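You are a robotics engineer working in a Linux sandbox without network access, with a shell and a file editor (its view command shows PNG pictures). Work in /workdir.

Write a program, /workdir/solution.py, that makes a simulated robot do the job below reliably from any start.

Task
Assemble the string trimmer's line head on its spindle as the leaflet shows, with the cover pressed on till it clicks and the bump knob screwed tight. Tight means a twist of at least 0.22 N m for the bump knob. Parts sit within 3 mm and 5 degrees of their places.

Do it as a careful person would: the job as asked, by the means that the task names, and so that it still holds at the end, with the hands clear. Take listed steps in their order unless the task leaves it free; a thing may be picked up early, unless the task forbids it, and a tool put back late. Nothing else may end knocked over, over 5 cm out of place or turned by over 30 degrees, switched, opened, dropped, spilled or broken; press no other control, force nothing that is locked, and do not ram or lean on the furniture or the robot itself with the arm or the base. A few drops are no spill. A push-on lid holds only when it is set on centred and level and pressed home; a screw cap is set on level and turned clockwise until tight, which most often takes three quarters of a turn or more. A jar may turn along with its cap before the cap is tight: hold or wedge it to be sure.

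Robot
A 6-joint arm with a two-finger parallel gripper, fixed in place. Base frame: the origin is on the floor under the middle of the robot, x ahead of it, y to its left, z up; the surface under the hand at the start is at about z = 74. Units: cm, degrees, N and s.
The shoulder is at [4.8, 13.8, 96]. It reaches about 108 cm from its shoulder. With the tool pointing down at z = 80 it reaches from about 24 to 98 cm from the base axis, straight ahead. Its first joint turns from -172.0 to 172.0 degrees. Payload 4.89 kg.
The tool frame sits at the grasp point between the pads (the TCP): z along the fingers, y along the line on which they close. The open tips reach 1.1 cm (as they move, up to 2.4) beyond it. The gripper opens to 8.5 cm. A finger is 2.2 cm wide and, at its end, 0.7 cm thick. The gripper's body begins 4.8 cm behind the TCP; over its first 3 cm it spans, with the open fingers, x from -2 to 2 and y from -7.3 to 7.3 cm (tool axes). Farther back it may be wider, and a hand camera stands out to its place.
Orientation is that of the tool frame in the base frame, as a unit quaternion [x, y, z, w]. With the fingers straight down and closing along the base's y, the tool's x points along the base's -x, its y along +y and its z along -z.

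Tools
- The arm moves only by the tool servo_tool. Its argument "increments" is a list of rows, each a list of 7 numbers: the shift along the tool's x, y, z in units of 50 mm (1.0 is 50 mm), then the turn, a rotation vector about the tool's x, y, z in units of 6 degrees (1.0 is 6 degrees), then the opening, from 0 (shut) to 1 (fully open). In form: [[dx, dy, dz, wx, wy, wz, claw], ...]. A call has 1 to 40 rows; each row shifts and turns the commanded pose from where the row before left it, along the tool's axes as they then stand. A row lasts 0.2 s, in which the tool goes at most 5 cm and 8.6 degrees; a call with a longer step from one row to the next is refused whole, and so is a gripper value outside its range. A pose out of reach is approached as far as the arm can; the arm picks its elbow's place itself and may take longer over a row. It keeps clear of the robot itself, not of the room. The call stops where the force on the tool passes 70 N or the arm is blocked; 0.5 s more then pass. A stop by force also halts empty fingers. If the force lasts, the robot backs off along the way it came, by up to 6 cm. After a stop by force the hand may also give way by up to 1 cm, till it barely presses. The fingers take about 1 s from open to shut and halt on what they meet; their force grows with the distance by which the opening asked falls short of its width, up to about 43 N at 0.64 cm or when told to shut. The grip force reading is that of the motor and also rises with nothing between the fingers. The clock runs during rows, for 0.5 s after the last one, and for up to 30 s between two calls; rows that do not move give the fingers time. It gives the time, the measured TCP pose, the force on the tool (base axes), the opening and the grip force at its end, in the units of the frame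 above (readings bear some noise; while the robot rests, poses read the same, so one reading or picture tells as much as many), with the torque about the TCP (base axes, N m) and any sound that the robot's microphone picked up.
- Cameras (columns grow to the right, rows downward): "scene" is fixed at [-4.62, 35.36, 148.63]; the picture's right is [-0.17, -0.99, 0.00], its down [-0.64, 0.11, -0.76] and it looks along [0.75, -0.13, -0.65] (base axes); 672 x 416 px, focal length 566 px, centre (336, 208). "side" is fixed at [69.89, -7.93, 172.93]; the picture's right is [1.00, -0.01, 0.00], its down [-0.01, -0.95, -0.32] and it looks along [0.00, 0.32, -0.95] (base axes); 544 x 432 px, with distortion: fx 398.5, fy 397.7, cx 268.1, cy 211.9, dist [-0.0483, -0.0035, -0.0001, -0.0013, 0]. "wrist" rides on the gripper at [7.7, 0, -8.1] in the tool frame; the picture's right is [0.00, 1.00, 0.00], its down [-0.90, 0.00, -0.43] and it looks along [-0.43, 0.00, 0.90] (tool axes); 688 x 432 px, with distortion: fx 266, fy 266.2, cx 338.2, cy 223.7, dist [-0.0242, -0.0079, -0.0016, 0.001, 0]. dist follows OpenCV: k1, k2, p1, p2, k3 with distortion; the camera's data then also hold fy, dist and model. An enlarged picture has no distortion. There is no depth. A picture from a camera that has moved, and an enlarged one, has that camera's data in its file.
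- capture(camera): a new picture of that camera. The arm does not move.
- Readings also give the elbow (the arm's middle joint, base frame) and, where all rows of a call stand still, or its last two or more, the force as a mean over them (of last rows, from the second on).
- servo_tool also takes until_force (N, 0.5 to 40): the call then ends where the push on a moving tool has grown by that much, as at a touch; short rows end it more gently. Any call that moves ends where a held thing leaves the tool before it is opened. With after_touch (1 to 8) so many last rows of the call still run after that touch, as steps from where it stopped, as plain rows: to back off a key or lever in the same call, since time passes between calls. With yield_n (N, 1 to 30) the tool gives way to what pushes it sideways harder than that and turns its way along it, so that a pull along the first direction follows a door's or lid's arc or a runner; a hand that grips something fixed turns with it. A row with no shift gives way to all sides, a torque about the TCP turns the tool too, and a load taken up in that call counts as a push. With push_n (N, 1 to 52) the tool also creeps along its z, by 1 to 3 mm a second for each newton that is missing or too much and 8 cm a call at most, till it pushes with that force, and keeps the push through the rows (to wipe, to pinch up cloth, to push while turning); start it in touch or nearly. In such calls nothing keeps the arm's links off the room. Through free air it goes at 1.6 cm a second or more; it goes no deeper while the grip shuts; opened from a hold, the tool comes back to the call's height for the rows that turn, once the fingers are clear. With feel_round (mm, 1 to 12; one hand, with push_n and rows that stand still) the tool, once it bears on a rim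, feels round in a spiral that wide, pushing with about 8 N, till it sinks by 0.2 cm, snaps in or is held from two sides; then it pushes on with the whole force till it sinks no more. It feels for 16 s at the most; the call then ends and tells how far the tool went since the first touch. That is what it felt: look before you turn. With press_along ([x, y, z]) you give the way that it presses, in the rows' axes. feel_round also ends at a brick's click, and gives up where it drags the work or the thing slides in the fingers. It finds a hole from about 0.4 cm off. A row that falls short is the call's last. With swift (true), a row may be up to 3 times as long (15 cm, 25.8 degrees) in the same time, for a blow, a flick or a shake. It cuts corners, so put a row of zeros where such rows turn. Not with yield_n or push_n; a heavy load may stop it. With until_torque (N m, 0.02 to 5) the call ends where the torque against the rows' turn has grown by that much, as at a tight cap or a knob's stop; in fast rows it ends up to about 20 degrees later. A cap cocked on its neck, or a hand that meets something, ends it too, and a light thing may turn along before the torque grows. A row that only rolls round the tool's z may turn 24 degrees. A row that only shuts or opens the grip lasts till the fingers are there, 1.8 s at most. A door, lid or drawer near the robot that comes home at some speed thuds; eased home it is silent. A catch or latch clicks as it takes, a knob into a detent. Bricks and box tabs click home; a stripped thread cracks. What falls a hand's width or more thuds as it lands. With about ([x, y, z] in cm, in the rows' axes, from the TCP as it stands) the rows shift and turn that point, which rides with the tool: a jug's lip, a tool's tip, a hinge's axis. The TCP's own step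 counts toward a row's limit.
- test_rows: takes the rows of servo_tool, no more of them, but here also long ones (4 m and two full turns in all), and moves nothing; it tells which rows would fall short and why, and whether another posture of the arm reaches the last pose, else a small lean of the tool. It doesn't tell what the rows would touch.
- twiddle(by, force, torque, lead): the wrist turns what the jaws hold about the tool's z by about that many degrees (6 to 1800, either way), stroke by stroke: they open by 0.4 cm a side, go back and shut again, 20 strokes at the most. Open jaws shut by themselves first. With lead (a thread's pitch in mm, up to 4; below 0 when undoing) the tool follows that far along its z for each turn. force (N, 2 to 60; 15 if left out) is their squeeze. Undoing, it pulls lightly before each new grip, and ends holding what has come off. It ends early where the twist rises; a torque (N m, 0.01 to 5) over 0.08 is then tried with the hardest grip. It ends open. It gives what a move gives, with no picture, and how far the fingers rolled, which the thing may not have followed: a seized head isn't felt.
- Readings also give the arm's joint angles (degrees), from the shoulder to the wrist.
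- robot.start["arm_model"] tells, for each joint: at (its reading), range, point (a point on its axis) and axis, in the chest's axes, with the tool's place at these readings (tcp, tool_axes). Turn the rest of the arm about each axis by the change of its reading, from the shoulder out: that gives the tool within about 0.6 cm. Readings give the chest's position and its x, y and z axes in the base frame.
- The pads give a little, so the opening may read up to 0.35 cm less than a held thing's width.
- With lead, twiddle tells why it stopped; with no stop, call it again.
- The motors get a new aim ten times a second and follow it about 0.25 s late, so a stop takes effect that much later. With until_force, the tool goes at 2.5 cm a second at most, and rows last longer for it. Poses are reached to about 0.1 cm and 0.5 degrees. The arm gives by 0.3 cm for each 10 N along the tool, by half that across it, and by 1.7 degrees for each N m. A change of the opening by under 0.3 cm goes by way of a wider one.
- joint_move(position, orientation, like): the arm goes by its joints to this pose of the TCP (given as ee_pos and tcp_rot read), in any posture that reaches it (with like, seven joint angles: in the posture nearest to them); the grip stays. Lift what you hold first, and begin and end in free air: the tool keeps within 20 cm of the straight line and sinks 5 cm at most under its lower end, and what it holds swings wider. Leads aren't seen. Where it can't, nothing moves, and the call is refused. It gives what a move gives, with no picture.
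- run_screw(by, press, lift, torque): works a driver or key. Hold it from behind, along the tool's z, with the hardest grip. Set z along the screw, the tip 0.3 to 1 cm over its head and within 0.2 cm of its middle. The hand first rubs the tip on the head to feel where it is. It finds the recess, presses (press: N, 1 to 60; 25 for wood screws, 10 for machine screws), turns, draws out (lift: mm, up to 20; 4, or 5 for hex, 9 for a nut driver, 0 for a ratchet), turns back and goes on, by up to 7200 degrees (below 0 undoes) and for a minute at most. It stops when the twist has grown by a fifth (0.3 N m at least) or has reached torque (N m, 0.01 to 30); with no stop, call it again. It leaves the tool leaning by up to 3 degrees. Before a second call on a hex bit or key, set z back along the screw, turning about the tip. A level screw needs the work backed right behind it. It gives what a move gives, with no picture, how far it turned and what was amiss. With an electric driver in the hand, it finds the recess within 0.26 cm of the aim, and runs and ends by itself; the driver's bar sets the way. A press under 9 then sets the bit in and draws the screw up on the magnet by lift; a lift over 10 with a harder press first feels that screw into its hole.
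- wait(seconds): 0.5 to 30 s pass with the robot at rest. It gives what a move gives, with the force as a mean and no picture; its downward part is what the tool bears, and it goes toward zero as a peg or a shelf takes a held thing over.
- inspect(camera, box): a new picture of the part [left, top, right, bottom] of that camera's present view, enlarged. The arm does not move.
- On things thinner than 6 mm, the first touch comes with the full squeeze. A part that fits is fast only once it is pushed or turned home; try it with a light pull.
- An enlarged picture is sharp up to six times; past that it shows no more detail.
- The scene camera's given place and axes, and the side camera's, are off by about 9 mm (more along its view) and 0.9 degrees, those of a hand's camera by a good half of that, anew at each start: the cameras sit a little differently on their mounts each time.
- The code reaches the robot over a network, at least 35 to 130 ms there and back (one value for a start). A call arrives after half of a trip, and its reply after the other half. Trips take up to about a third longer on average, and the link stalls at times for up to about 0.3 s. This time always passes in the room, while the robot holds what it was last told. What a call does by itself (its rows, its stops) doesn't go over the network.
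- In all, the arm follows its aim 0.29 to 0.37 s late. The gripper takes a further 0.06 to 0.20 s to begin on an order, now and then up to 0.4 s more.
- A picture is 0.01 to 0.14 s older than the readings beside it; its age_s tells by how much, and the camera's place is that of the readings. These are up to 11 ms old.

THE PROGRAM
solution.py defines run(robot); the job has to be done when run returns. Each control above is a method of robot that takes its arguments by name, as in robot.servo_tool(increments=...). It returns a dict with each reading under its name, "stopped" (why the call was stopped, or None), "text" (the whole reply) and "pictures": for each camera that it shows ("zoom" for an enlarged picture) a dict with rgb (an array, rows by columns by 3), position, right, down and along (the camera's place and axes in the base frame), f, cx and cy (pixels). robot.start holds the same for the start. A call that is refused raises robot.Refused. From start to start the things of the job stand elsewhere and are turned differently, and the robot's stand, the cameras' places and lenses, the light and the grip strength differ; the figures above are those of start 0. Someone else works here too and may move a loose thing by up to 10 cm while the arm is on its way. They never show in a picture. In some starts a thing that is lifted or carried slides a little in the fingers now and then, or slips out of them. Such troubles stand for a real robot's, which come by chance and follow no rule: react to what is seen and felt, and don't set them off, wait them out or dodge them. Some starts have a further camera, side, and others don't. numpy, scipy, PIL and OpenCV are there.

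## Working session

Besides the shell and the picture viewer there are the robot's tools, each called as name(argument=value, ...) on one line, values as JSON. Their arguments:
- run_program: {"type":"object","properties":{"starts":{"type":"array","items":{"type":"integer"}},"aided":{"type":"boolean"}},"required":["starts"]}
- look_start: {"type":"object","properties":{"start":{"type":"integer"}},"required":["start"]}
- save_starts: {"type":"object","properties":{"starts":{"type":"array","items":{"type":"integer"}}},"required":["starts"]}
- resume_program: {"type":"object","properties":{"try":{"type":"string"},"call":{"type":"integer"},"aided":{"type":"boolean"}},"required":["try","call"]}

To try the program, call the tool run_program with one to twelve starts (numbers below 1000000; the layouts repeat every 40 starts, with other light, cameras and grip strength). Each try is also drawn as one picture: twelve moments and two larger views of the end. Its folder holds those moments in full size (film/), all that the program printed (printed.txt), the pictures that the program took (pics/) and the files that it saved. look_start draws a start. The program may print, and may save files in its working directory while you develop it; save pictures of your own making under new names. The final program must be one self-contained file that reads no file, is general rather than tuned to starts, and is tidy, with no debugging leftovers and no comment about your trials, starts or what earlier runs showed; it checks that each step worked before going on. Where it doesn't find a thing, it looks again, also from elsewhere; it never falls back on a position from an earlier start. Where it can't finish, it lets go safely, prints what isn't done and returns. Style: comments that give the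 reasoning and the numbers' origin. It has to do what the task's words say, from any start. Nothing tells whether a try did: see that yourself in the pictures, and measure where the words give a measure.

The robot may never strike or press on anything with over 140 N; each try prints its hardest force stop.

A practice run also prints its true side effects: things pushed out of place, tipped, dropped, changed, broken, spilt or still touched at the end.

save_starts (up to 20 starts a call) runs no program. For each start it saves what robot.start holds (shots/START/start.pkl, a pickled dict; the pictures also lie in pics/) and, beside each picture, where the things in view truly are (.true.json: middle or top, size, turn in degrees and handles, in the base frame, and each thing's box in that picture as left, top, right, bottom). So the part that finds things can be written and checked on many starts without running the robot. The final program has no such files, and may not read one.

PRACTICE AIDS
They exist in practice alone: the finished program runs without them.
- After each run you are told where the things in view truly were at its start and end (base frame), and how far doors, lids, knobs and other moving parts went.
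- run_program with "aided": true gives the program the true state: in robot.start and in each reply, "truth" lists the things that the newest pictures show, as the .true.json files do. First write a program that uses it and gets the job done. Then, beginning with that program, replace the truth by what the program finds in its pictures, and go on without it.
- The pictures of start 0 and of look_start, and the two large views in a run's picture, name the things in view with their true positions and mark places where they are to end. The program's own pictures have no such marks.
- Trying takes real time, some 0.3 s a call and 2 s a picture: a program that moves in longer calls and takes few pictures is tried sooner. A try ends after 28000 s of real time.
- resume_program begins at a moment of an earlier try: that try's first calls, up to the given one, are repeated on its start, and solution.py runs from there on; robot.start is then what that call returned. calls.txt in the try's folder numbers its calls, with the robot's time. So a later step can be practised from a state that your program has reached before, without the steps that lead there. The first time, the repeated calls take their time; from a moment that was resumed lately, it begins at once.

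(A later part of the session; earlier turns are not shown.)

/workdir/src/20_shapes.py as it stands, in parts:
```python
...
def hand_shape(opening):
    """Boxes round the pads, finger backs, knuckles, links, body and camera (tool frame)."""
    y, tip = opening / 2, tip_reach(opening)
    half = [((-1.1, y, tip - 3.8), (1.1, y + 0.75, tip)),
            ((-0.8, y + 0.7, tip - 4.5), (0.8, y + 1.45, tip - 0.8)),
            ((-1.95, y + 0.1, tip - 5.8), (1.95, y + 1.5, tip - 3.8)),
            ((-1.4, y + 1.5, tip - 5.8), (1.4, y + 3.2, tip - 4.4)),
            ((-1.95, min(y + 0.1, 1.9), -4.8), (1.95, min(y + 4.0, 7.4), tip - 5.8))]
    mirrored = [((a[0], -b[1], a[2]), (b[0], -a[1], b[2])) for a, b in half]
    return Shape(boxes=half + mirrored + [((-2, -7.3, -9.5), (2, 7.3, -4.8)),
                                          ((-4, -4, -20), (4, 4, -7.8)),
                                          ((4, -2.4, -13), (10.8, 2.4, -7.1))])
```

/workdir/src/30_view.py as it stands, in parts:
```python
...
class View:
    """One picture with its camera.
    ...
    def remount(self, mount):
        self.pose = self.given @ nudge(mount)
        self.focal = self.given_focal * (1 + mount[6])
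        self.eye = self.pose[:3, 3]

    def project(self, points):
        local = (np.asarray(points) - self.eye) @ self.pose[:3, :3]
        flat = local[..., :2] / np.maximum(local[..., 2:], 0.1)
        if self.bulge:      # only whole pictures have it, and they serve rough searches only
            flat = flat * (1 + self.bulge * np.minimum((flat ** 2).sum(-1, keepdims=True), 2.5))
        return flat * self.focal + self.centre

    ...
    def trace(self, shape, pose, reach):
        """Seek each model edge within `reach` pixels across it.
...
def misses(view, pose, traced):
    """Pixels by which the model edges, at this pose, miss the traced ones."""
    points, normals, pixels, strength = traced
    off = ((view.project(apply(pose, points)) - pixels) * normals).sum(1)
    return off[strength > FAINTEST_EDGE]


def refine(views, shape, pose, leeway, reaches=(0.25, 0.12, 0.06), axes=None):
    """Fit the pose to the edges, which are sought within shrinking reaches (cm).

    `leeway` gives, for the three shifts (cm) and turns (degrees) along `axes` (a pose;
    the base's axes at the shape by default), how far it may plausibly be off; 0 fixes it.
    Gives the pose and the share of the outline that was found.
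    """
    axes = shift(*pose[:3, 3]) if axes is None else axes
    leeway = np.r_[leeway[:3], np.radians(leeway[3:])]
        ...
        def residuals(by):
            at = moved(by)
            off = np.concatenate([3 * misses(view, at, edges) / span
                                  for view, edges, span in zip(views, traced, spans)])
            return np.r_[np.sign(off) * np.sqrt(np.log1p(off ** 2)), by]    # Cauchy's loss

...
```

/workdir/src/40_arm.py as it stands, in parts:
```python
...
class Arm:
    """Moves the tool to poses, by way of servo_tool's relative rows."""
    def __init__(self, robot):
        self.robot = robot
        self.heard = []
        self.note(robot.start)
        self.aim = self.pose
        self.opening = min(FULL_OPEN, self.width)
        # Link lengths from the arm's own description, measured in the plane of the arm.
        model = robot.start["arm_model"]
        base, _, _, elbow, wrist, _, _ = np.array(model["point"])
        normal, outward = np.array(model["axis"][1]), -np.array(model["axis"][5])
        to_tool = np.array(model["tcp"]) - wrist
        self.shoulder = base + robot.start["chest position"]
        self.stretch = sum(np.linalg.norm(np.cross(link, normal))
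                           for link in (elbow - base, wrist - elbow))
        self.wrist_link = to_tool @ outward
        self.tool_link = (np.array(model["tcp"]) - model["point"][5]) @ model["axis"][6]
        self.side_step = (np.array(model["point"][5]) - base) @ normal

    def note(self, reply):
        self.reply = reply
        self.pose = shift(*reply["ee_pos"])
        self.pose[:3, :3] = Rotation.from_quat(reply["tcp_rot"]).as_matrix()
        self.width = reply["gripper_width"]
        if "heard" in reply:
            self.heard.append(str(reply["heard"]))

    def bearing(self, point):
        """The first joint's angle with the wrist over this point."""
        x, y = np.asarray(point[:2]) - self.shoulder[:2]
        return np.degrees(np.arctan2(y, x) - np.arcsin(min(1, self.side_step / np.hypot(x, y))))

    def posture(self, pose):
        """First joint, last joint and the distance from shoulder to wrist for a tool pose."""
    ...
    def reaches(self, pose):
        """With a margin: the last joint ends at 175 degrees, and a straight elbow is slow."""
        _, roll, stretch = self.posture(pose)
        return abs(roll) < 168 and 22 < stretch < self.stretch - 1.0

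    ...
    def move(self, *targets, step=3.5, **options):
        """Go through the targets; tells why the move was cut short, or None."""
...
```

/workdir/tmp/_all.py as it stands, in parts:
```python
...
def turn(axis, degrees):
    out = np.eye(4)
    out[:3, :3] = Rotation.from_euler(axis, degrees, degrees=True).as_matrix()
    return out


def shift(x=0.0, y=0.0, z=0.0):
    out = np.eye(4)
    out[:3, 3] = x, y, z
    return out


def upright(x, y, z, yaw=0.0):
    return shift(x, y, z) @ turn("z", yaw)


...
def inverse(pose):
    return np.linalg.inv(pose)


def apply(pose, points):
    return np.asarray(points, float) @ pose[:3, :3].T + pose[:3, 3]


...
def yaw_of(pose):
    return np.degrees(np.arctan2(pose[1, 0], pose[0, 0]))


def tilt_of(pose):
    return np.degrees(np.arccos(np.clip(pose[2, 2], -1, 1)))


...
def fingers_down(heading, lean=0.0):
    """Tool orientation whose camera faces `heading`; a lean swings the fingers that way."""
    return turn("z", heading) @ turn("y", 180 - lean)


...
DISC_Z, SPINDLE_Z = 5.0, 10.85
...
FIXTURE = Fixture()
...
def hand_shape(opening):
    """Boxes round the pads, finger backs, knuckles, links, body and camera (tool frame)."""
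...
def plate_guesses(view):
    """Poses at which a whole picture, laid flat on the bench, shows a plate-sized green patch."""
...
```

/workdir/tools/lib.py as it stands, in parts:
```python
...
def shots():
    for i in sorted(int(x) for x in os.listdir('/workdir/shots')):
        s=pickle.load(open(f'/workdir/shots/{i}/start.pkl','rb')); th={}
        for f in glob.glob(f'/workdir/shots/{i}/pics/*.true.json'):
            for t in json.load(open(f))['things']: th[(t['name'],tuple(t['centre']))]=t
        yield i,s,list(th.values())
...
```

```bash
cd /workdir && python - <<'EOF'
import re
s=open('src/40_arm.py').read()
s=s.replace("""        self.heard = []
""","""        self.heard = []
        self.bias = np.zeros(3)
""",1).replace("""shift(*reply["ee_pos"])""","""shift(*reply["ee_pos"] - self.bias)""")
open('src/40_arm.py','w').write(s)
EOF
cat > src/45_eyes.py <<'EOF'

CAMERA = shift(7.7, 0, -8.06) @ turn("y", -25.46) @ turn("z", 90)    # as given, in the tool frame


def viewpoint(point, heading, distance, lean=0.0):
    """The tool pose that shows the point 17 degrees off the fingers' line, clear of them."""
    pose = shift(*point) @ fingers_down(heading, lean)
    return pose @ shift(*-CAMERA[:3, 3] - distance * turn("y", -17)[:3, 2])


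class Eyes:
    """Takes pictures with the hand camera."""

    def __init__(self, robot, arm):
        self.robot, self.arm = robot, arm
        self.finder = View(robot.start["pictures"]["wrist"])
        self.mount = np.zeros(7)
        self.offsets = []

    def look(self, point=None, radius=None, screens=()):
        """An undistorted picture: of everything, or enlarged to `radius` cm round a point."""
        size = self.finder.size
        middle, half = size / 2, size / 2
        if point is not None:
            self.finder.given = self.arm.pose @ CAMERA
            self.finder.remount(self.mount)
            pixels = self.finder.project(point + radius * np.vstack([np.eye(3), -np.eye(3)])
                                         @ self.finder.pose[:3, :3].T)
            half = half * np.clip((np.ptp(pixels, axis=0) / size).max(), 1 / 6, 1)
            middle = np.clip((pixels.min(0) + pixels.max(0)) / 2, half, size - half)
        box = [int(round(edge)) for edge in (*middle - half, *middle + half)]
        picture = self.robot.inspect(camera="wrist", box=box)["pictures"]["zoom"]
        view = View(picture, self.mount, screens)
        view.tool = view.given @ inverse(CAMERA)
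        view.screens.append((hand_shape(self.arm.width), view.tool))
        # The arm's readings and the camera's place disagree by a steady millimetre.
        self.offsets.append(self.arm.reply["ee_pos"] - view.tool[:3, 3])
        self.arm.rebias(np.mean(self.offsets[-8:], axis=0))
        return view

    def calibrate(self, views, poses):
        """Fit the mount and one pose of the fixture to views that each show it at `poses`.

        Gives that pose and the share of the fixture's outline that lies on edges.
        """
        # How far off they may be: the mount's shift, turn and focal length; the fixture.
        leeway = np.r_[0.5, 0.5, 0.5, 0.01, 0.01, 0.01, 0.002, 2, 2, 1, 5]
        first = np.r_[poses[0][:3, 3], yaw_of(poses[0])]

        def adopt(change):
            self.mount = (change * leeway)[:7]
            for view in views:
                view.remount(self.mount)
            return upright(*first + (change * leeway)[7:])

        def residuals(change):
            pose = adopt(change)
            off = np.concatenate([misses(view, pose, edges) for view, edges in zip(views, traced)])
            return np.r_[robust(off), change]

        change = np.zeros(len(leeway))
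        for reach in (4, 4, 2.5):
            traced = [view.trace(FIXTURE, pose, reach) for view, pose in zip(views, poses)]
            fit = least_squares(residuals, change, method="lm", max_nfev=600)
            change = fit.x
            poses = [adopt(change)] * len(views)
        return poses[0], (abs(fit.fun) < 1).sum() / sum(len(edges[0]) for edges in traced)

EOF
python - <<'EOF'
s=open('/workdir/src/40_arm.py').read()
s=s.replace("""    def bearing(self""","""    def rebias(self, bias):
        \"\"\"From now on take this much off the position readings.\"\"\"
        change, self.bias = shift(*self.bias - bias), bias
        self.pose, self.aim = change @ self.pose, change @ self.aim

    def bearing(self""",1)
open('/workdir/src/40_arm.py','w').write(s)
s=open('/workdir/src/30_view.py').read()
s=s.replace("np.r_[np.sign(off) * np.sqrt(np.log1p(off ** 2)), by]    # Cauchy's loss","np.r_[robust(off), by]")
s=s.replace("""def refine(""","""def robust(off):
    \"\"\"Residuals whose squares give Cauchy's loss, so that stray edges hardly pull.\"\"\"
    return np.sign(off) * np.sqrt(np.log1p(off ** 2))


def refine(""",1)
open('/workdir/src/30_view.py','w').write(s)
EOF
cat > tools/devwrap.py <<'EOF'


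# ---- development logging (not part of the final program)
import pickle as _pk, time as _time, traceback as _tb
np.set_printoptions(precision=3, suppress=True, linewidth=200)
_LOG = []; _EV = []; _TRUTH = []
class _Proxy:
    def __init__(s, robot):
        s._r = robot; s.start = robot.start; s.Refused = robot.Refused
        _LOG.append(('start', {}, s._strip(robot.start)))
    def _strip(s, r):
        r2 = dict(r)
        if 'truth' in r: _TRUTH[:] = r['truth']
        for p in r.get('pictures', {}).values(): p['call'] = len(_LOG)
        r2['pictures'] = {k: {a: b for a, b in p.items() if a != 'rgb'} for k, p in r.get('pictures', {}).items()}
        return r2
    def __getattr__(s, name):
        def f(**kw):
            r = getattr(s._r, name)(**kw)
            _LOG.append((name, kw, s._strip(r)))
            if 'ee_pos' in r and (r['stopped'] or len(kw) > 1 or 'heard' in r or 'out of reach' in r['text']):
                ex = {k: v for k, v in r.items() if k not in ('time','ee_pos','tcp_rot','wrist_force','ft_torque','gripper_width','gripper_force','joint angles','elbow','chest position','chest axes','text','pictures','truth') and v}
                print('     #%d t%.0f' % (len(_LOG) - 1, r['time']), name[:5], {k: (np.round(v, 2).tolist()) for k, v in kw.items() if k != 'increments'}, r['ee_pos'], 'F', r['wrist_force'], 'w', r['gripper_width'], str(ex)[:260])
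            return r
        return f
def _P(p): return '(%.2f %.2f %.2f y%.1f t%.1f)' % (*p[:3, 3], yaw_of(p), tilt_of(p))
_vinit = View.__init__
def _vi(self, picture, *a, **k):
    _vinit(self, picture, *a, **k); self.call = picture.get('call')
View.__init__ = _vi
_match, _refine = match, refine
def _nm(s): return getattr(s, 'name', type(s).__name__.lower())
def match(view, shape, guesses, radius, grain):
    p, s = _match(view, shape, guesses, radius, grain)
    _EV.append(dict(kind='match', calls=[view.call], shape=_nm(shape), guess=guesses[0], pose=p, score=s, cam=[(view.pose, view.focal)]))
    return p, s
def refine(views, shape, pose, *a, **k):
    p, s = _refine(views, shape, pose, *a, **k)
    m = _EV[-1]['score'] if _EV and _EV[-1]['kind'] == 'match' else -1
    _EV.append(dict(kind='refine', calls=[v.call for v in views], shape=_nm(shape), guess=pose, pose=p, score=s, match=m, args=(a, k), cam=[(v.pose, v.focal) for v in views], where=[f.name for f in _tb.extract_stack()[-5:-1]]))
    return p, s
_run = run
def run(robot):
    t = _time.process_time()
    try: _run(_Proxy(robot))
    except Exception: print(_tb.format_exc())
    finally:
        print('cpu', round(_time.process_time() - t, 1), 'calls', len(_LOG), 'time', [r['time'] for n, k, r in _LOG if 'time' in r][-1])
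        _pk.dump((_LOG, _EV), open('log.pkl', 'wb'))
EOF
cat > build.py <<'EOF'
import glob, sys
src=''.join(open(f).read() for f in sorted(glob.glob('/workdir/src/[0-9]*.py')))
for extra in sys.argv[1:]:
    src+=open(f'/workdir/tools/{extra}.py').read()
open('/workdir/solution.py','w').write(src.rstrip()+'\n')
compile(src,'solution.py','exec'); print(len(src.splitlines()),'lines')
EOF
cat > tools/p_survey.py <<'EOF'

def run(robot):
    arm=Arm(robot); eyes=Eyes(robot,arm)
    v=View(robot.start['pictures']['scene']); g=max(plate_guesses(v),key=lambda x:x[0])[1]
    p,sc=match(v,FIXTURE,[g@turn('z',a) for a in range(-12,13,3)],4,0.2)
    fix,q=refine([v],FIXTURE,p,(2,2,0,0,0,10),(0.6,0.3)); print('rough',_P(fix),sc,q)
    views=[];poses=[]
    for swing,dist,lean in ((0,36,0),(-80,21,-10),(-30,20,25),(80,21,-10),(30,21,25),(0,19,0)):
        t=viewpoint(apply(fix,(0,0,DISC_Z)),yaw_of(fix)+swing,dist,lean)
        print(arm.reaches(t),arm.posture(t),arm.move(t),_P(t),_P(arm.pose),arm.reply['joint angles'])
        vs=[eyes.look(apply(fix,(3,0,2)),13),eyes.look(apply(fix,(0,0,7)),4.5)]
        p,sc=match(vs[0],FIXTURE,[fix@turn('z',a) for a in range(-6,7,2)],5,0.15)
        p,q=refine(vs,FIXTURE,p,(1,1,1,1,1,3),(0.4,0.2,0.1)); print(_P(p),sc,q)
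        if not views: fix=upright(*p[:3,3],yaw_of(p))
        views+=vs; poses+=[p,p]
    fix,q=eyes.calibrate(views,poses); print('CAL',np.round(eyes.mount,4).tolist(),_P(fix),q,arm.bias)
    _EV.append(dict(kind='cal',mount=eyes.mount,fix=fix))
    for side in (0,26,-26):
        P=apply(fix,(5,side,0))
        t=next(t for lean in range(-10,50,5) for t in [viewpoint(P,yaw_of(fix),42,lean)] if arm.reaches(t))
        print(side,arm.move(t),_P(t),_P(arm.pose))
        eyes.look(); eyes.look(P,20)
        for th in list(_TRUTH):
            if th['name'] in ('line head housing','line eyelet','feed spring','wound line spool','spool cover','bump knob','throttle cable guide') and abs(apply(inverse(fix),th['centre'])[1]-side*1.4)<(23 if side else 14):
                v=eyes.look(np.array(th['centre']),th['size'][1]/2+2.5); _EV.append(dict(kind='far',call=v.call,truth=th))
EOF
python build.py p_survey devwrap; python -c "
exec(open('/workdir/tools/lib.py').read())
print(CAMERA); print(viewpoint([0,0,0],0,20,0)); i,s,th=next(shots())
class R: start=s
a=Arm(R); print(a.__dict__.keys(),a.shoulder,a.stretch,a.wrist_link,a.tool_link,a.side_step,a.posture(a.pose))"
```

```text
751 lines
[[ 0.    -0.903 -0.43   7.7  ]
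 [ 1.     0.     0.     0.   ]
 [ 0.    -0.43   0.903 -8.06 ]
 [ 0.     0.     0.     1.   ]]
[[-1.     0.     0.     1.853]
 [ 0.     1.     0.     0.   ]
 [-0.     0.    -1.    11.066]
 [ 0.     0.     0.     1.   ]]
dict_keys(['robot', 'heard', 'bias', 'reply', 'pose', 'width', 'aim', 'opening', 'shoulder', 'stretch', 'wrist_link', 'tool_link', 'side_step']) [ 6.01  0.   96.  ] 81.7029361175747 10.002016999999997 24.202908 13.400837000000003 (np.float64(4.785755308407634), np.float64(4.785755308407634), np.float64(53.075699885792666))
```

run_program(starts=[0,1], aided=true)

```text
start 0: the program ran to its end; ended at 31 s after 35 calls; force stops 0; side effects: none; picture: runs/011_start0/film.png
truly, at the start (base frame, cm): line head housing middle [49.9, 53.3, 76.1], turned -137.0 degrees; line eyelet middle [43.3, 29.8, 75.0], turned -74.0 degrees; line eyelet middle [56.4, 48.3, 75.0], turned -54.0 degrees; feed spring middle [58.6, 25.0, 74.7], turned 82.0 degrees; wound line spool middle [80.5, 3.8, 76.0], turned -39.0 degrees; spool cover middle [84.0, 23.7, 75.0], turned -58.0 degrees; bump knob middle [67.5, 11.9, 75.1], turned -142.0 degrees
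truly, at the end (base frame, cm): line head housing middle [49.9, 53.3, 76.1], turned -137.0 degrees; line eyelet middle [43.3, 29.8, 75.0], turned -74.0 degrees; line eyelet middle [56.4, 48.3, 75.0], turned -54.0 degrees; feed spring middle [58.6, 25.0, 74.7], turned 82.0 degrees; wound line spool middle [80.5, 3.8, 76.0], turned -39.0 degrees; spool cover middle [84.0, 23.7, 75.0], turned -58.0 degrees; bump knob middle [67.5, 11.9, 75.1], turned -142.0 degrees
rough (68.95 27.51 74.00 y45.3 t0.0) 0.7667567 0.8932584269662921
True (np.float64(10.99898932429615), np.float64(-34.30231639201275), np.float64(64.17465461136784)) None (66.96 25.50 105.37 y-134.7 t180.0) (67.07 25.47 105.48 y-134.7 t179.9) [11.0, 22.2, 0.0, 76.1, 98.2, 90.0, -34.3]
(68.95 27.51 74.00 y39.3 t0.0) 0.0 0.0
True (np.float64(7.355573397491012), np.float64(47.61785358302198), np.float64(64.29273946839861)) None (71.70 25.14 90.57 y139.3 t170.0) (71.64 25.18 90.52 y139.1 t169.9) [7.5, 36.1, 0.0, 76.1, 105.3, 82.6, 47.9]
(68.95 27.51 74.00 y33.3 t0.0) 0.0 0.0
True (np.float64(13.101092809692341), np.float64(3.444678007800116), np.float64(46.71406357967766)) None (65.99 27.02 89.81 y-170.7 t155.0) (65.99 27.07 89.82 y-170.7 t154.7) [13.3, 24.0, 0.0, 110.5, 159.7, 91.7, 3.5]
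(68.95 27.51 74.00 y33.3 t0.0) 0.0 0.0
True (np.float64(18.843739032436233), np.float64(-100.6152519354879), np.float64(59.83016387872468)) None (67.17 30.67 90.57 y-60.7 t170.0) (67.16 30.63 90.53 y-60.7 t170.1) [18.9, 31.6, 0.0, 86.0, 119.6, 99.7, -100.7]
(68.95 27.51 74.00 y33.3 t0.0) 0.0 0.0
True (np.float64(1.090632723985123), np.float64(-66.19862194791999), np.float64(50.64321665416197)) None (67.65 24.08 90.56 y-110.7 t155.0) (67.69 24.00 90.56 y-110.4 t155.0) [1.1, 24.3, 0.0, 103.3, 137.4, 66.9, -66.4]
(68.95 27.51 74.00 y33.3 t0.0) 0.0 0.0
True (np.float64(13.159239667630652), np.float64(-26.142066048678245), np.float64(61.9398809591802)) None (70.61 28.87 89.11 y-140.7 t180.0) (70.57 28.90 89.09 y-140.8 t179.7) [13.3, 35.2, 0.0, 81.2, 116.2, 90.2, -25.8]
(68.95 27.51 74.00 y33.3 t0.0) 0.0 0.0
solution.py:676: RuntimeWarning: divide by zero encountered in scalar divide
  return poses[0], (abs(fit.fun) < 1).sum() / sum(len(edges[0]) for edges in traced)
CAL [0.0, 0.0, 0.0, 0.0, 0.0, 0.0, 0.0] (68.95 27.51 74.00 y39.3 t0.0) inf [0.014 0.085 0.013]
0 None (73.64 31.35 106.41 y-140.7 t170.0) (73.76 31.44 106.43 y-140.8 t170.1)
26 None (57.17 51.47 106.41 y-140.7 t170.0) (57.10 51.38 106.24 y-140.8 t170.2)
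-26 None (85.74 7.65 106.10 y-140.7 t180.0) (85.75 7.44 106.25 y-140.7 t179.7)
cpu 1.2 calls 36 time 31.0

start 1: the program ran to its end; ended at 32 s after 35 calls; force stops 0; side effects: none; picture: runs/011_start1/film.png
truly, at the start (base frame, cm): line head housing middle [54.8, 46.6, 76.1], turned 44.0 degrees; line eyelet middle [51.9, 26.8, 75.0], turned 121.0 degrees; line eyelet middle [36.1, 43.3, 75.0], turned 43.0 degrees; feed spring middle [85.1, 35.6, 74.7], turned -28.0 degrees; wound line spool middle [86.8, 18.9, 76.0], turned 41.0 degrees; spool cover middle [105.6, 11.2, 75.0], turned 33.0 degrees; bump knob middle [75.3, 4.9, 75.1], turned 69.0 degrees
truly, at the end (base frame, cm): line head housing middle [54.8, 46.6, 76.1], turned 44.0 degrees; line eyelet middle [51.9, 26.8, 75.0], turned 121.0 degrees; line eyelet middle [36.1, 43.3, 75.0], turned 43.0 degrees; feed spring middle [85.1, 35.6, 74.7], turned -28.0 degrees; wound line spool middle [86.8, 18.9, 76.0], turned 41.0 degrees; spool cover middle [105.6, 11.2, 75.0], turned 33.0 degrees; bump knob middle [75.3, 4.9, 75.1], turned 69.0 degrees
rough (70.83 26.00 74.00 y44.7 t0.0) 0.6339333 0.7783783783783784
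True (np.float64(9.450681975005962), np.float64(-35.21749696365848), np.float64(65.22493474145678)) None (68.83 24.02 105.37 y-135.3 t180.0) (68.61 24.12 105.42 y-135.3 t179.9) [9.5, 23.4, 0.0, 74.5, 98.0, 90.0, -35.2]
(70.83 26.00 74.00 y38.7 t0.0) 0.0 0.0
True (np.float64(5.964068908610042), np.float64(46.85848088493142), np.float64(65.56869193457608)) None (73.56 23.61 90.57 y138.7 t170.0) (73.64 23.51 90.51 y138.5 t170.0) [5.9, 37.7, 0.0, 73.4, 104.1, 82.8, 46.9]
(70.83 26.00 74.00 y32.7 t0.0) 0.0 0.0
True (np.float64(11.32756341990372), np.float64(2.4105299378743608), np.float64(47.824533921470156)) None (67.87 25.55 89.81 y-171.3 t155.0) (67.87 25.59 89.69 y-171.4 t155.0) [11.4, 25.1, 0.0, 108.6, 158.6, 91.1, 2.6]
(70.83 26.00 74.00 y32.7 t0.0) 0.0 0.0
True (np.float64(17.16741437560411), np.float64(-101.67334872705618), np.float64(60.82067840612475)) None (69.10 29.18 90.57 y-61.3 t170.0) (69.13 29.15 90.65 y-61.3 t169.9) [17.2, 32.8, 0.0, 83.9, 118.7, 99.9, -101.7]
(70.83 26.00 74.00 y32.7 t0.0) 0.0 0.0
True (np.float64(-0.29964481593171854), np.float64(-67.01051745449449), np.float64(52.017206086159284)) None (69.50 22.59 90.56 y-111.3 t155.0) (69.52 22.53 90.51 y-111.3 t155.0) [-0.4, 25.7, 0.0, 101.2, 136.4, 66.7, -67.3]
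(70.83 26.00 74.00 y32.7 t0.0) 0.0 0.0
True (np.float64(11.628904808656934), np.float64(-27.039274130007513), np.float64(63.089084327785166)) None (72.51 27.34 89.11 y-141.3 t180.0) (72.46 27.38 89.12 y-141.1 t179.7) [11.5, 36.2, 0.0, 79.4, 115.8, 89.8, -27.3]
(70.83 26.00 74.00 y32.7 t0.0) 0.0 0.0
solution.py:676: RuntimeWarning: divide by zero encountered in scalar divide
  return poses[0], (abs(fit.fun) < 1).sum() / sum(len(edges[0]) for edges in traced)
CAL [0.0, 0.0, 0.0, 0.0, 0.0, 0.0, 0.0] (70.83 26.00 74.00 y38.7 t0.0) inf [-0.037 -0.065  0.027]
0 None (75.57 29.79 106.41 y-141.3 t170.0) (75.75 29.69 106.54 y-141.2 t170.2)
26 None (59.33 50.09 106.41 y-141.3 t170.0) (59.37 50.26 106.34 y-141.1 t170.2)
-26 None (87.41 5.97 106.10 y-141.3 t180.0) (87.17 5.91 106.07 y-141.5 t179.8)
cpu 1.2 calls 36 time 32.1
```

```bash
cd /workdir && python - <<'EOF'
s=open('src/20_shapes.py').read()
s=s.replace('''links, body and camera (tool frame)''','''links and body (tool frame)''')
s=s.replace('''                                          ((-4, -4, -20), (4, 4, -7.8)),
                                          ((4, -2.4, -13), (10.8, 2.4, -7.1))])''','''                                          ((-4, -4, -20), (4, 4, -7.8))])


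CAMERA_BOX = ((4, -2.4, -13), (10.8, 2.4, -7.1))''')
open('src/20_shapes.py','w').write(s)
s=open('tools/p_survey.py').read()
s=s.replace("print(arm.reaches(t),arm.posture(t),arm.move(t),_P(t),_P(arm.pose),arm.reply['joint angles'])","assert arm.reaches(t); arm.move(t)")
s=s.replace("print(side,arm.move(t),_P(t),_P(arm.pose))","arm.move(t)").replace("print(_P(p),sc,q)","print('%.2f %.2f'%(sc,q),end=' | ')")
open('tools/p_survey.py','w').write(s)
EOF
python build.py p_survey devwrap; ls runs/011_start0/pics | head
```

```text
753 lines
000_scene.json
000_scene.png
000_side.json
000_side.png
000_wrist.json
000_wrist.png
002_zoom.json
002_zoom.png
003_zoom.json
003_zoom.png
```

run_program(starts=[0,1,2,3,4,5,6,7,8,9], aided=true)

```text
start 0: the program ran to its end; ended at 31 s after 36 calls; force stops 0; side effects: none; picture: runs/012_start0/film.png
truly, at the start (base frame, cm): line head housing middle [49.9, 53.3, 76.1], turned -137.0 degrees; line eyelet middle [43.3, 29.8, 75.0], turned -74.0 degrees; line eyelet middle [56.4, 48.3, 75.0], turned -54.0 degrees; feed spring middle [58.6, 25.0, 74.7], turned 82.0 degrees; wound line spool middle [80.5, 3.8, 76.0], turned -39.0 degrees; spool cover middle [84.0, 23.7, 75.0], turned -58.0 degrees; bump knob middle [67.5, 11.9, 75.1], turned -142.0 degrees
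truly, at the end (base frame, cm): line head housing middle [49.9, 53.3, 76.1], turned -137.0 degrees; line eyelet middle [43.3, 29.8, 75.0], turned -74.0 degrees; line eyelet middle [56.4, 48.3, 75.0], turned -54.0 degrees; feed spring middle [58.6, 25.0, 74.7], turned 82.0 degrees; wound line spool middle [80.5, 3.8, 76.0], turned -39.0 degrees; spool cover middle [84.0, 23.7, 75.0], turned -58.0 degrees; bump knob middle [67.5, 11.9, 75.1], turned -142.0 degrees; leaflet middle [92.3, 47.5, 87.3], turned -46.0 degrees
rough (68.95 27.51 74.00 y45.3 t0.0) 0.7667567 0.8932584269662921
0.82 0.99 | 0.76 0.98 | 0.70 0.96 | 0.78 1.00 | 0.79 0.98 | 0.75 0.98 | CAL [-0.6199, 0.1812, -0.3903, -0.007, 0.0001, -0.0011, 0.0007] (68.57 27.47 73.98 y45.0 t0.0) 0.9656468062265163 [0.013 0.09  0.013]
cpu 1.4 calls 37 time 31.1

start 1: the program ran to its end; ended at 32 s after 35 calls; force stops 0; side effects: none; picture: runs/012_start1/film.png
truly, at the start (base frame, cm): line head housing middle [54.8, 46.6, 76.1], turned 44.0 degrees; line eyelet middle [51.9, 26.8, 75.0], turned 121.0 degrees; line eyelet middle [36.1, 43.3, 75.0], turned 43.0 degrees; feed spring middle [85.1, 35.6, 74.7], turned -28.0 degrees; wound line spool middle [86.8, 18.9, 76.0], turned 41.0 degrees; spool cover middle [105.6, 11.2, 75.0], turned 33.0 degrees; bump knob middle [75.3, 4.9, 75.1], turned 69.0 degrees
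truly, at the end (base frame, cm): line head housing middle [54.8, 46.6, 76.1], turned 44.0 degrees; line eyelet middle [51.9, 26.8, 75.0], turned 121.0 degrees; line eyelet middle [36.1, 43.3, 75.0], turned 43.0 degrees; feed spring middle [85.1, 35.6, 74.7], turned -28.0 degrees; wound line spool middle [86.8, 18.9, 76.0], turned 41.0 degrees; spool cover middle [105.6, 11.2, 75.0], turned 33.0 degrees; bump knob middle [75.3, 4.9, 75.1], turned 69.0 degrees
rough (70.83 26.00 74.00 y44.7 t0.0) 0.6339333 0.7783783783783784
0.65 0.96 | 0.80 0.95 | 0.77 0.95 | 0.80 0.97 | 0.75 0.95 | 0.74 0.93 | CAL [0.007, 0.1681, 0.1422, -0.003, -0.0034, 0.0017, 0.0001] (68.63 27.65 73.98 y45.0 t0.0) 0.9310344827586207 [-0.034 -0.067  0.018]
cpu 1.4 calls 36 time 31.9

start 2: the program ran to its end; ended at 36 s after 35 calls; force stops 0; side effects: none; picture: runs/012_start2/film.png
truly, at the start (base frame, cm): line head housing middle [62.8, 40.8, 76.1], turned -135.0 degrees; line eyelet middle [48.3, 30.1, 75.0], turned -146.0 degrees; line eyelet middle [34.5, 43.0, 75.0], turned -31.0 degrees; feed spring middle [47.5, 36.2, 74.7], turned -150.0 degrees; wound line spool middle [51.9, 21.5, 76.0], turned -31.0 degrees; spool cover middle [99.2, 25.4, 75.0], turned -27.0 degrees; bump knob middle [72.0, 3.7, 75.1], turned 76.0 degrees; throttle cable guide middle [28.7, 51.9, 74.9], turned -40.0 degrees; stop switch middle [24.1, 58.5, 74.9], turned -75.0 degrees; vibration damper middle [33.9, 58.7, 74.9], turned -45.0 degrees; vibration damper middle [29.0, 63.6, 74.9], turned -45.0 degrees; handle thumb screw middle [41.2, 64.9, 76.3], turned -45.0 degrees; handle thumb screw middle [36.6, 69.4, 76.3], turned -45.0 degrees; screw block middle [38.9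, 67.2, 75.3], turned -45.0 degrees; lower handle shell middle [15.4, 79.2, 76.3], turned -45.0 degrees
truly, at the end (base frame, cm): line head housing middle [62.8, 40.8, 76.1], turned -135.0 degrees; line eyelet middle [48.3, 30.1, 75.0], turned -146.0 degrees; line eyelet middle [34.5, 43.0, 75.0], turned -31.0 degrees; feed spring middle [47.5, 36.2, 74.7], turned -150.0 degrees; wound line spool middle [51.9, 21.5, 76.0], turned -31.0 degrees; spool cover middle [99.2, 25.4, 75.0], turned -27.0 degrees; bump knob middle [72.0, 3.7, 75.1], turned 76.0 degrees
rough (66.27 24.34 74.00 y45.1 t0.0) 0.5455359 0.774869109947644
0.58 0.89 | 0.71 0.76 | 0.65 0.93 | 0.70 0.79 | 0.67 0.86 | 0.64 0.84 | CAL [-0.0933, 0.4509, -0.3226, 0.0068, -0.0022, -0.0021, -0.0011] (64.97 24.08 73.96 y45.1 t0.0) 0.839142091152815 [ 0.084 -0.053  0.018]
cpu 1.6 calls 36 time 35.2

start 3: the program ran to its end; ended at 33 s after 35 calls; force stops 0; side effects: none; picture: runs/012_start3/film.png
truly, at the start (base frame, cm): line head housing middle [21.3, 63.6, 76.1], turned 0.0 degrees; line eyelet middle [39.2, 54.8, 75.0], turned -96.0 degrees; line eyelet middle [1.0, 53.7, 75.0], turned -149.0 degrees; feed spring middle [17.9, 50.6, 74.7], turned -111.0 degrees; wound line spool middle [68.2, 65.6, 76.0], turned 163.0 degrees; spool cover middle [50.5, 66.0, 75.0], turned -125.0 degrees; bump knob middle [46.0, 51.8, 75.1], turned -100.0 degrees
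truly, at the end (base frame, cm): line head housing middle [21.3, 63.6, 76.1], turned 0.0 degrees; line eyelet middle [39.2, 54.8, 75.0], turned -96.0 degrees; line eyelet middle [1.0, 53.7, 75.0], turned -149.0 degrees; feed spring middle [17.9, 50.6, 74.7], turned -111.0 degrees; wound line spool middle [68.2, 65.6, 76.0], turned 163.0 degrees; spool cover middle [50.5, 66.0, 75.0], turned -125.0 degrees; bump knob middle [46.0, 51.8, 75.1], turned -100.0 degrees; leaflet middle [38.3, 90.8, 87.3], turned 1.0 degrees
rough (31.85 62.95 74.00 y90.1 t0.0) 0.6968558 0.8837209302325582
0.66 0.98 | 0.73 0.94 | 0.67 0.95 | 0.75 0.98 | 0.71 0.85 | 0.72 0.90 | CAL [-0.107, -0.1835, -0.8026, 0.0037, -0.0039, -0.0011, 0.0005] (33.91 63.05 74.02 y90.0 t0.0) 0.9425040300913488 [ 0.08  -0.047  0.006]
cpu 1.5 calls 36 time 32.6

start 4: the program ran to its end; ended at 34 s after 36 calls; force stops 0; side effects: none; picture: runs/012_start4/film.png
truly, at the start (base frame, cm): line head housing middle [4.6, 69.7, 76.1], turned -167.0 degrees; line eyelet middle [25.4, 80.8, 75.0], turned 54.0 degrees; line eyelet middle [1.0, 52.1, 75.0], turned 13.0 degrees; feed spring middle [21.0, 75.7, 74.7], turned -109.0 degrees; wound line spool middle [73.8, 61.8, 76.0], turned 129.0 degrees; spool cover middle [63.4, 78.3, 75.0], turned 45.0 degrees; bump knob middle [32.3, 59.2, 75.1], turned 139.0 degrees
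truly, at the end (base frame, cm): line head housing middle [4.6, 69.7, 76.1], turned -167.0 degrees; line eyelet middle [25.4, 80.8, 75.0], turned 54.0 degrees; line eyelet middle [1.0, 52.1, 75.0], turned 13.0 degrees; feed spring middle [21.0, 75.7, 74.7], turned -109.0 degrees; wound line spool middle [73.8, 61.8, 76.0], turned 129.0 degrees; spool cover middle [63.4, 78.3, 75.0], turned 45.0 degrees; bump knob middle [32.3, 59.2, 75.1], turned 139.0 degrees
rough (39.12 69.89 74.00 y89.9 t0.0) 0.72138107 0.9364161849710982
0.50 0.92 | 0.76 0.89 | 0.67 0.94 | 0.71 0.91 | 0.72 0.94 | 0.75 0.90 | CAL [0.1799, 0.1478, 0.4262, 0.001, -0.001, -0.0044, -0.0009] (39.03 67.90 73.97 y89.9 t0.0) 0.9052969502407705 [-0.017  0.103  0.019]
cpu 1.3 calls 37 time 33.3

start 5: the program ran to its end; ended at 33 s after 36 calls; force stops 0; side effects: none; picture: runs/012_start5/film.png
truly, at the start (base frame, cm): line head housing middle [38.4, 52.0, 76.1], turned 65.0 degrees; line eyelet middle [52.0, 38.6, 75.0], turned -157.0 degrees; line eyelet middle [50.1, 43.0, 75.0], turned -176.0 degrees; feed spring middle [54.0, 55.6, 74.7], turned 144.0 degrees; wound line spool middle [79.6, -4.0, 76.0], turned -78.0 degrees; spool cover middle [92.8, 16.4, 75.0], turned 34.0 degrees; bump knob middle [76.7, 26.5, 75.1], turned 142.0 degrees
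truly, at the end (base frame, cm): line head housing middle [38.4, 52.0, 76.1], turned 65.0 degrees; line eyelet middle [52.0, 38.6, 75.0], turned -157.0 degrees; line eyelet middle [50.1, 43.0, 75.0], turned -176.0 degrees; feed spring middle [54.0, 55.6, 74.7], turned 144.0 degrees; wound line spool middle [79.6, -4.0, 76.0], turned -78.0 degrees; spool cover middle [92.8, 16.4, 75.0], turned 34.0 degrees; bump knob middle [76.7, 26.5, 75.1], turned 142.0 degrees; leaflet middle [79.5, 51.3, 87.3], turned -48.0 degrees
rough (57.48 32.51 74.00 y44.8 t0.0) 0.68864834 0.9444444444444444
0.59 0.97 | 0.79 0.95 | 0.74 0.94 | 0.76 0.96 | 0.71 0.94 | 0.74 0.93 | CAL [0.2941, -0.0263, 0.5393, -0.0029, -0.0112, 0.0072, -0.0008] (58.02 31.22 74.02 y45.1 t0.0) 0.9308681672025724 [-0.026 -0.062 -0.027]
cpu 1.5 calls 37 time 33.0

start 6: the program ran to its end; ended at 33 s after 35 calls; force stops 0; side effects: none; picture: runs/012_start6/film.png
truly, at the start (base frame, cm): line head housing middle [-1.0, 72.1, 76.1], turned 1.0 degrees; line eyelet middle [20.1, 48.9, 75.0], turned -152.0 degrees; line eyelet middle [8.4, 59.7, 75.0], turned -159.0 degrees; feed spring middle [18.4, 70.7, 74.7], turned -135.0 degrees; wound line spool middle [61.3, 55.1, 76.0], turned 38.0 degrees; spool cover middle [43.9, 52.4, 75.0], turned -112.0 degrees; bump knob middle [48.3, 72.3, 75.1], turned -20.0 degrees
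truly, at the end (base frame, cm): line head housing middle [-1.0, 72.1, 76.1], turned 1.0 degrees; line eyelet middle [20.1, 48.9, 75.0], turned -152.0 degrees; line eyelet middle [8.4, 59.7, 75.0], turned -159.0 degrees; feed spring middle [18.4, 70.7, 74.7], turned -135.0 degrees; wound line spool middle [61.3, 55.1, 76.0], turned 38.0 degrees; spool cover middle [43.9, 52.4, 75.0], turned -112.0 degrees; bump knob middle [48.3, 72.3, 75.1], turned -20.0 degrees
rough (27.65 57.59 74.00 y90.5 t0.0) 0.70600474 0.9310344827586207
0.79 0.98 | 0.80 0.92 | 0.75 0.95 | 0.82 0.98 | 0.75 0.94 | 0.74 0.88 | CAL [-0.1154, -0.1038, 0.0473, -0.0063, -0.0036, -0.0051, -0.0001] (29.09 57.99 74.03 y90.1 t0.0) 0.9297210300429185 [-0.053  0.021 -0.024]
cpu 1.4 calls 36 time 32.9

start 7: the program ran to its end; ended at 32 s after 35 calls; force stops 0; side effects: none; picture: runs/012_start7/film.png
truly, at the start (base frame, cm): line head housing middle [59.0, 27.8, 76.1], turned -87.0 degrees; line eyelet middle [50.5, 39.6, 75.0], turned -109.0 degrees; line eyelet middle [46.5, 51.7, 75.0], turned 50.0 degrees; feed spring middle [76.5, 41.7, 74.7], turned -141.0 degrees; wound line spool middle [87.7, -2.5, 76.0], turned -44.0 degrees; spool cover middle [86.5, 15.0, 75.0], turned -143.0 degrees; bump knob middle [76.2, 8.0, 75.1], turned -9.0 degrees
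truly, at the end (base frame, cm): line head housing middle [59.0, 27.8, 76.1], turned -87.0 degrees; line eyelet middle [50.5, 39.6, 75.0], turned -109.0 degrees; line eyelet middle [46.5, 51.7, 75.0], turned 50.0 degrees; feed spring middle [76.5, 41.7, 74.7], turned -141.0 degrees; wound line spool middle [87.7, -2.5, 76.0], turned -44.0 degrees; spool cover middle [86.5, 15.0, 75.0], turned -143.0 degrees; bump knob middle [76.2, 8.0, 75.1], turned -9.0 degrees; leaflet middle [101.3, 42.5, 87.3], turned -59.0 degrees
rough (74.44 28.35 74.00 y45.1 t0.0) 0.6699317 0.967032967032967
0.65 0.97 | 0.70 0.98 | 0.68 0.95 | 0.72 0.96 | 0.74 0.94 | 0.73 0.91 | CAL [0.2257, -0.023, 0.8114, -0.007, 0.0032, 0.0022, 0.0005] (75.62 27.63 73.99 y45.0 t0.0) 0.9376344086021505 [ 0.056 -0.055 -0.007]
cpu 1.4 calls 36 time 32.0

start 8: the program ran to its end; ended at 33 s after 35 calls; force stops 0; side effects: none; picture: runs/012_start8/film.png
truly, at the start (base frame, cm): line head housing middle [59.3, 43.3, 76.1], turned 67.0 degrees; line eyelet middle [46.7, 50.6, 75.0], turned -96.0 degrees; line eyelet middle [43.4, 47.0, 75.0], turned -162.0 degrees; feed spring middle [77.0, 20.7, 74.7], turned -150.0 degrees; wound line spool middle [83.0, 12.9, 76.0], turned -124.0 degrees; spool cover middle [60.4, 19.7, 75.0], turned 136.0 degrees; bump knob middle [88.0, 29.8, 75.1], turned -63.0 degrees
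truly, at the end (base frame, cm): line head housing middle [59.3, 43.3, 76.1], turned 67.0 degrees; line eyelet middle [46.7, 50.6, 75.0], turned -96.0 degrees; line eyelet middle [43.4, 47.0, 75.0], turned -162.0 degrees; feed spring middle [77.0, 20.7, 74.7], turned -150.0 degrees; wound line spool middle [83.0, 12.9, 76.0], turned -124.0 degrees; spool cover middle [60.4, 19.7, 75.0], turned 136.0 degrees; bump knob middle [88.0, 29.8, 75.1], turned -63.0 degrees
rough (69.65 26.34 74.00 y44.5 t0.0) 0.6159098 0.9005524861878453
0.66 0.96 | 0.70 0.98 | 0.73 0.93 | 0.69 0.97 | 0.75 0.95 | 0.72 0.95 | CAL [-0.2838, 0.3237, 0.7735, -0.0071, 0.0069, -0.005, 0.0004] (68.57 27.65 74.04 y45.0 t0.0) 0.9497840172786177 [ 0.021 -0.059 -0.029]
cpu 1.4 calls 36 time 32.5

start 9: the program ran to its end; ended at 32 s after 35 calls; force stops 0; side effects: none; picture: runs/012_start9/film.png
truly, at the start (base frame, cm): line head housing middle [57.7, 51.9, 76.1], turned 42.0 degrees; line eyelet middle [47.7, 54.4, 75.0], turned -160.0 degrees; line eyelet middle [30.5, 44.8, 75.0], turned -180.0 degrees; feed spring middle [24.4, 50.5, 74.7], turned -42.0 degrees; wound line spool middle [86.4, 9.9, 76.0], turned 93.0 degrees; spool cover middle [67.7, 18.6, 75.0], turned 155.0 degrees; bump knob middle [74.8, 45.7, 75.1], turned 111.0 degrees; throttle cable guide middle [25.2, 62.6, 74.9], turned -40.0 degrees; vibration damper middle [30.4, 69.3, 74.9], turned -45.0 degrees; stop switch middle [20.6, 69.1, 74.9], turned -75.0 degrees; handle thumb screw middle [37.6, 75.5, 76.3], turned -45.0 degrees; vibration damper middle [25.4, 74.3, 74.9], turned -45.0 degrees
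truly, at the end (base frame, cm): line head housing middle [57.7, 51.9, 76.1], turned 42.0 degrees; line eyelet middle [47.7, 54.4, 75.0], turned -160.0 degrees; line eyelet middle [30.5, 44.8, 75.0], turned -180.0 degrees; feed spring middle [24.4, 50.5, 74.7], turned -42.0 degrees; wound line spool middle [86.4, 9.9, 76.0], turned 93.0 degrees; spool cover middle [67.7, 18.6, 75.0], turned 155.0 degrees; bump knob middle [74.8, 45.7, 75.1], turned 111.0 degrees
rough (61.95 36.67 74.00 y45.3 t0.0) 0.7345198 0.9239766081871345
0.69 0.95 | 0.79 0.90 | 0.64 0.95 | 0.77 0.87 | 0.67 0.93 | 0.75 0.87 | CAL [-0.0267, 0.0804, -1.1791, -0.003, -0.0001, 0.0045, 0.0013] (61.42 34.70 74.01 y45.0 t0.0) 0.8910359634997316 [ 0.079 -0.031  0.006]
cpu 1.4 calls 36 time 31.8
```

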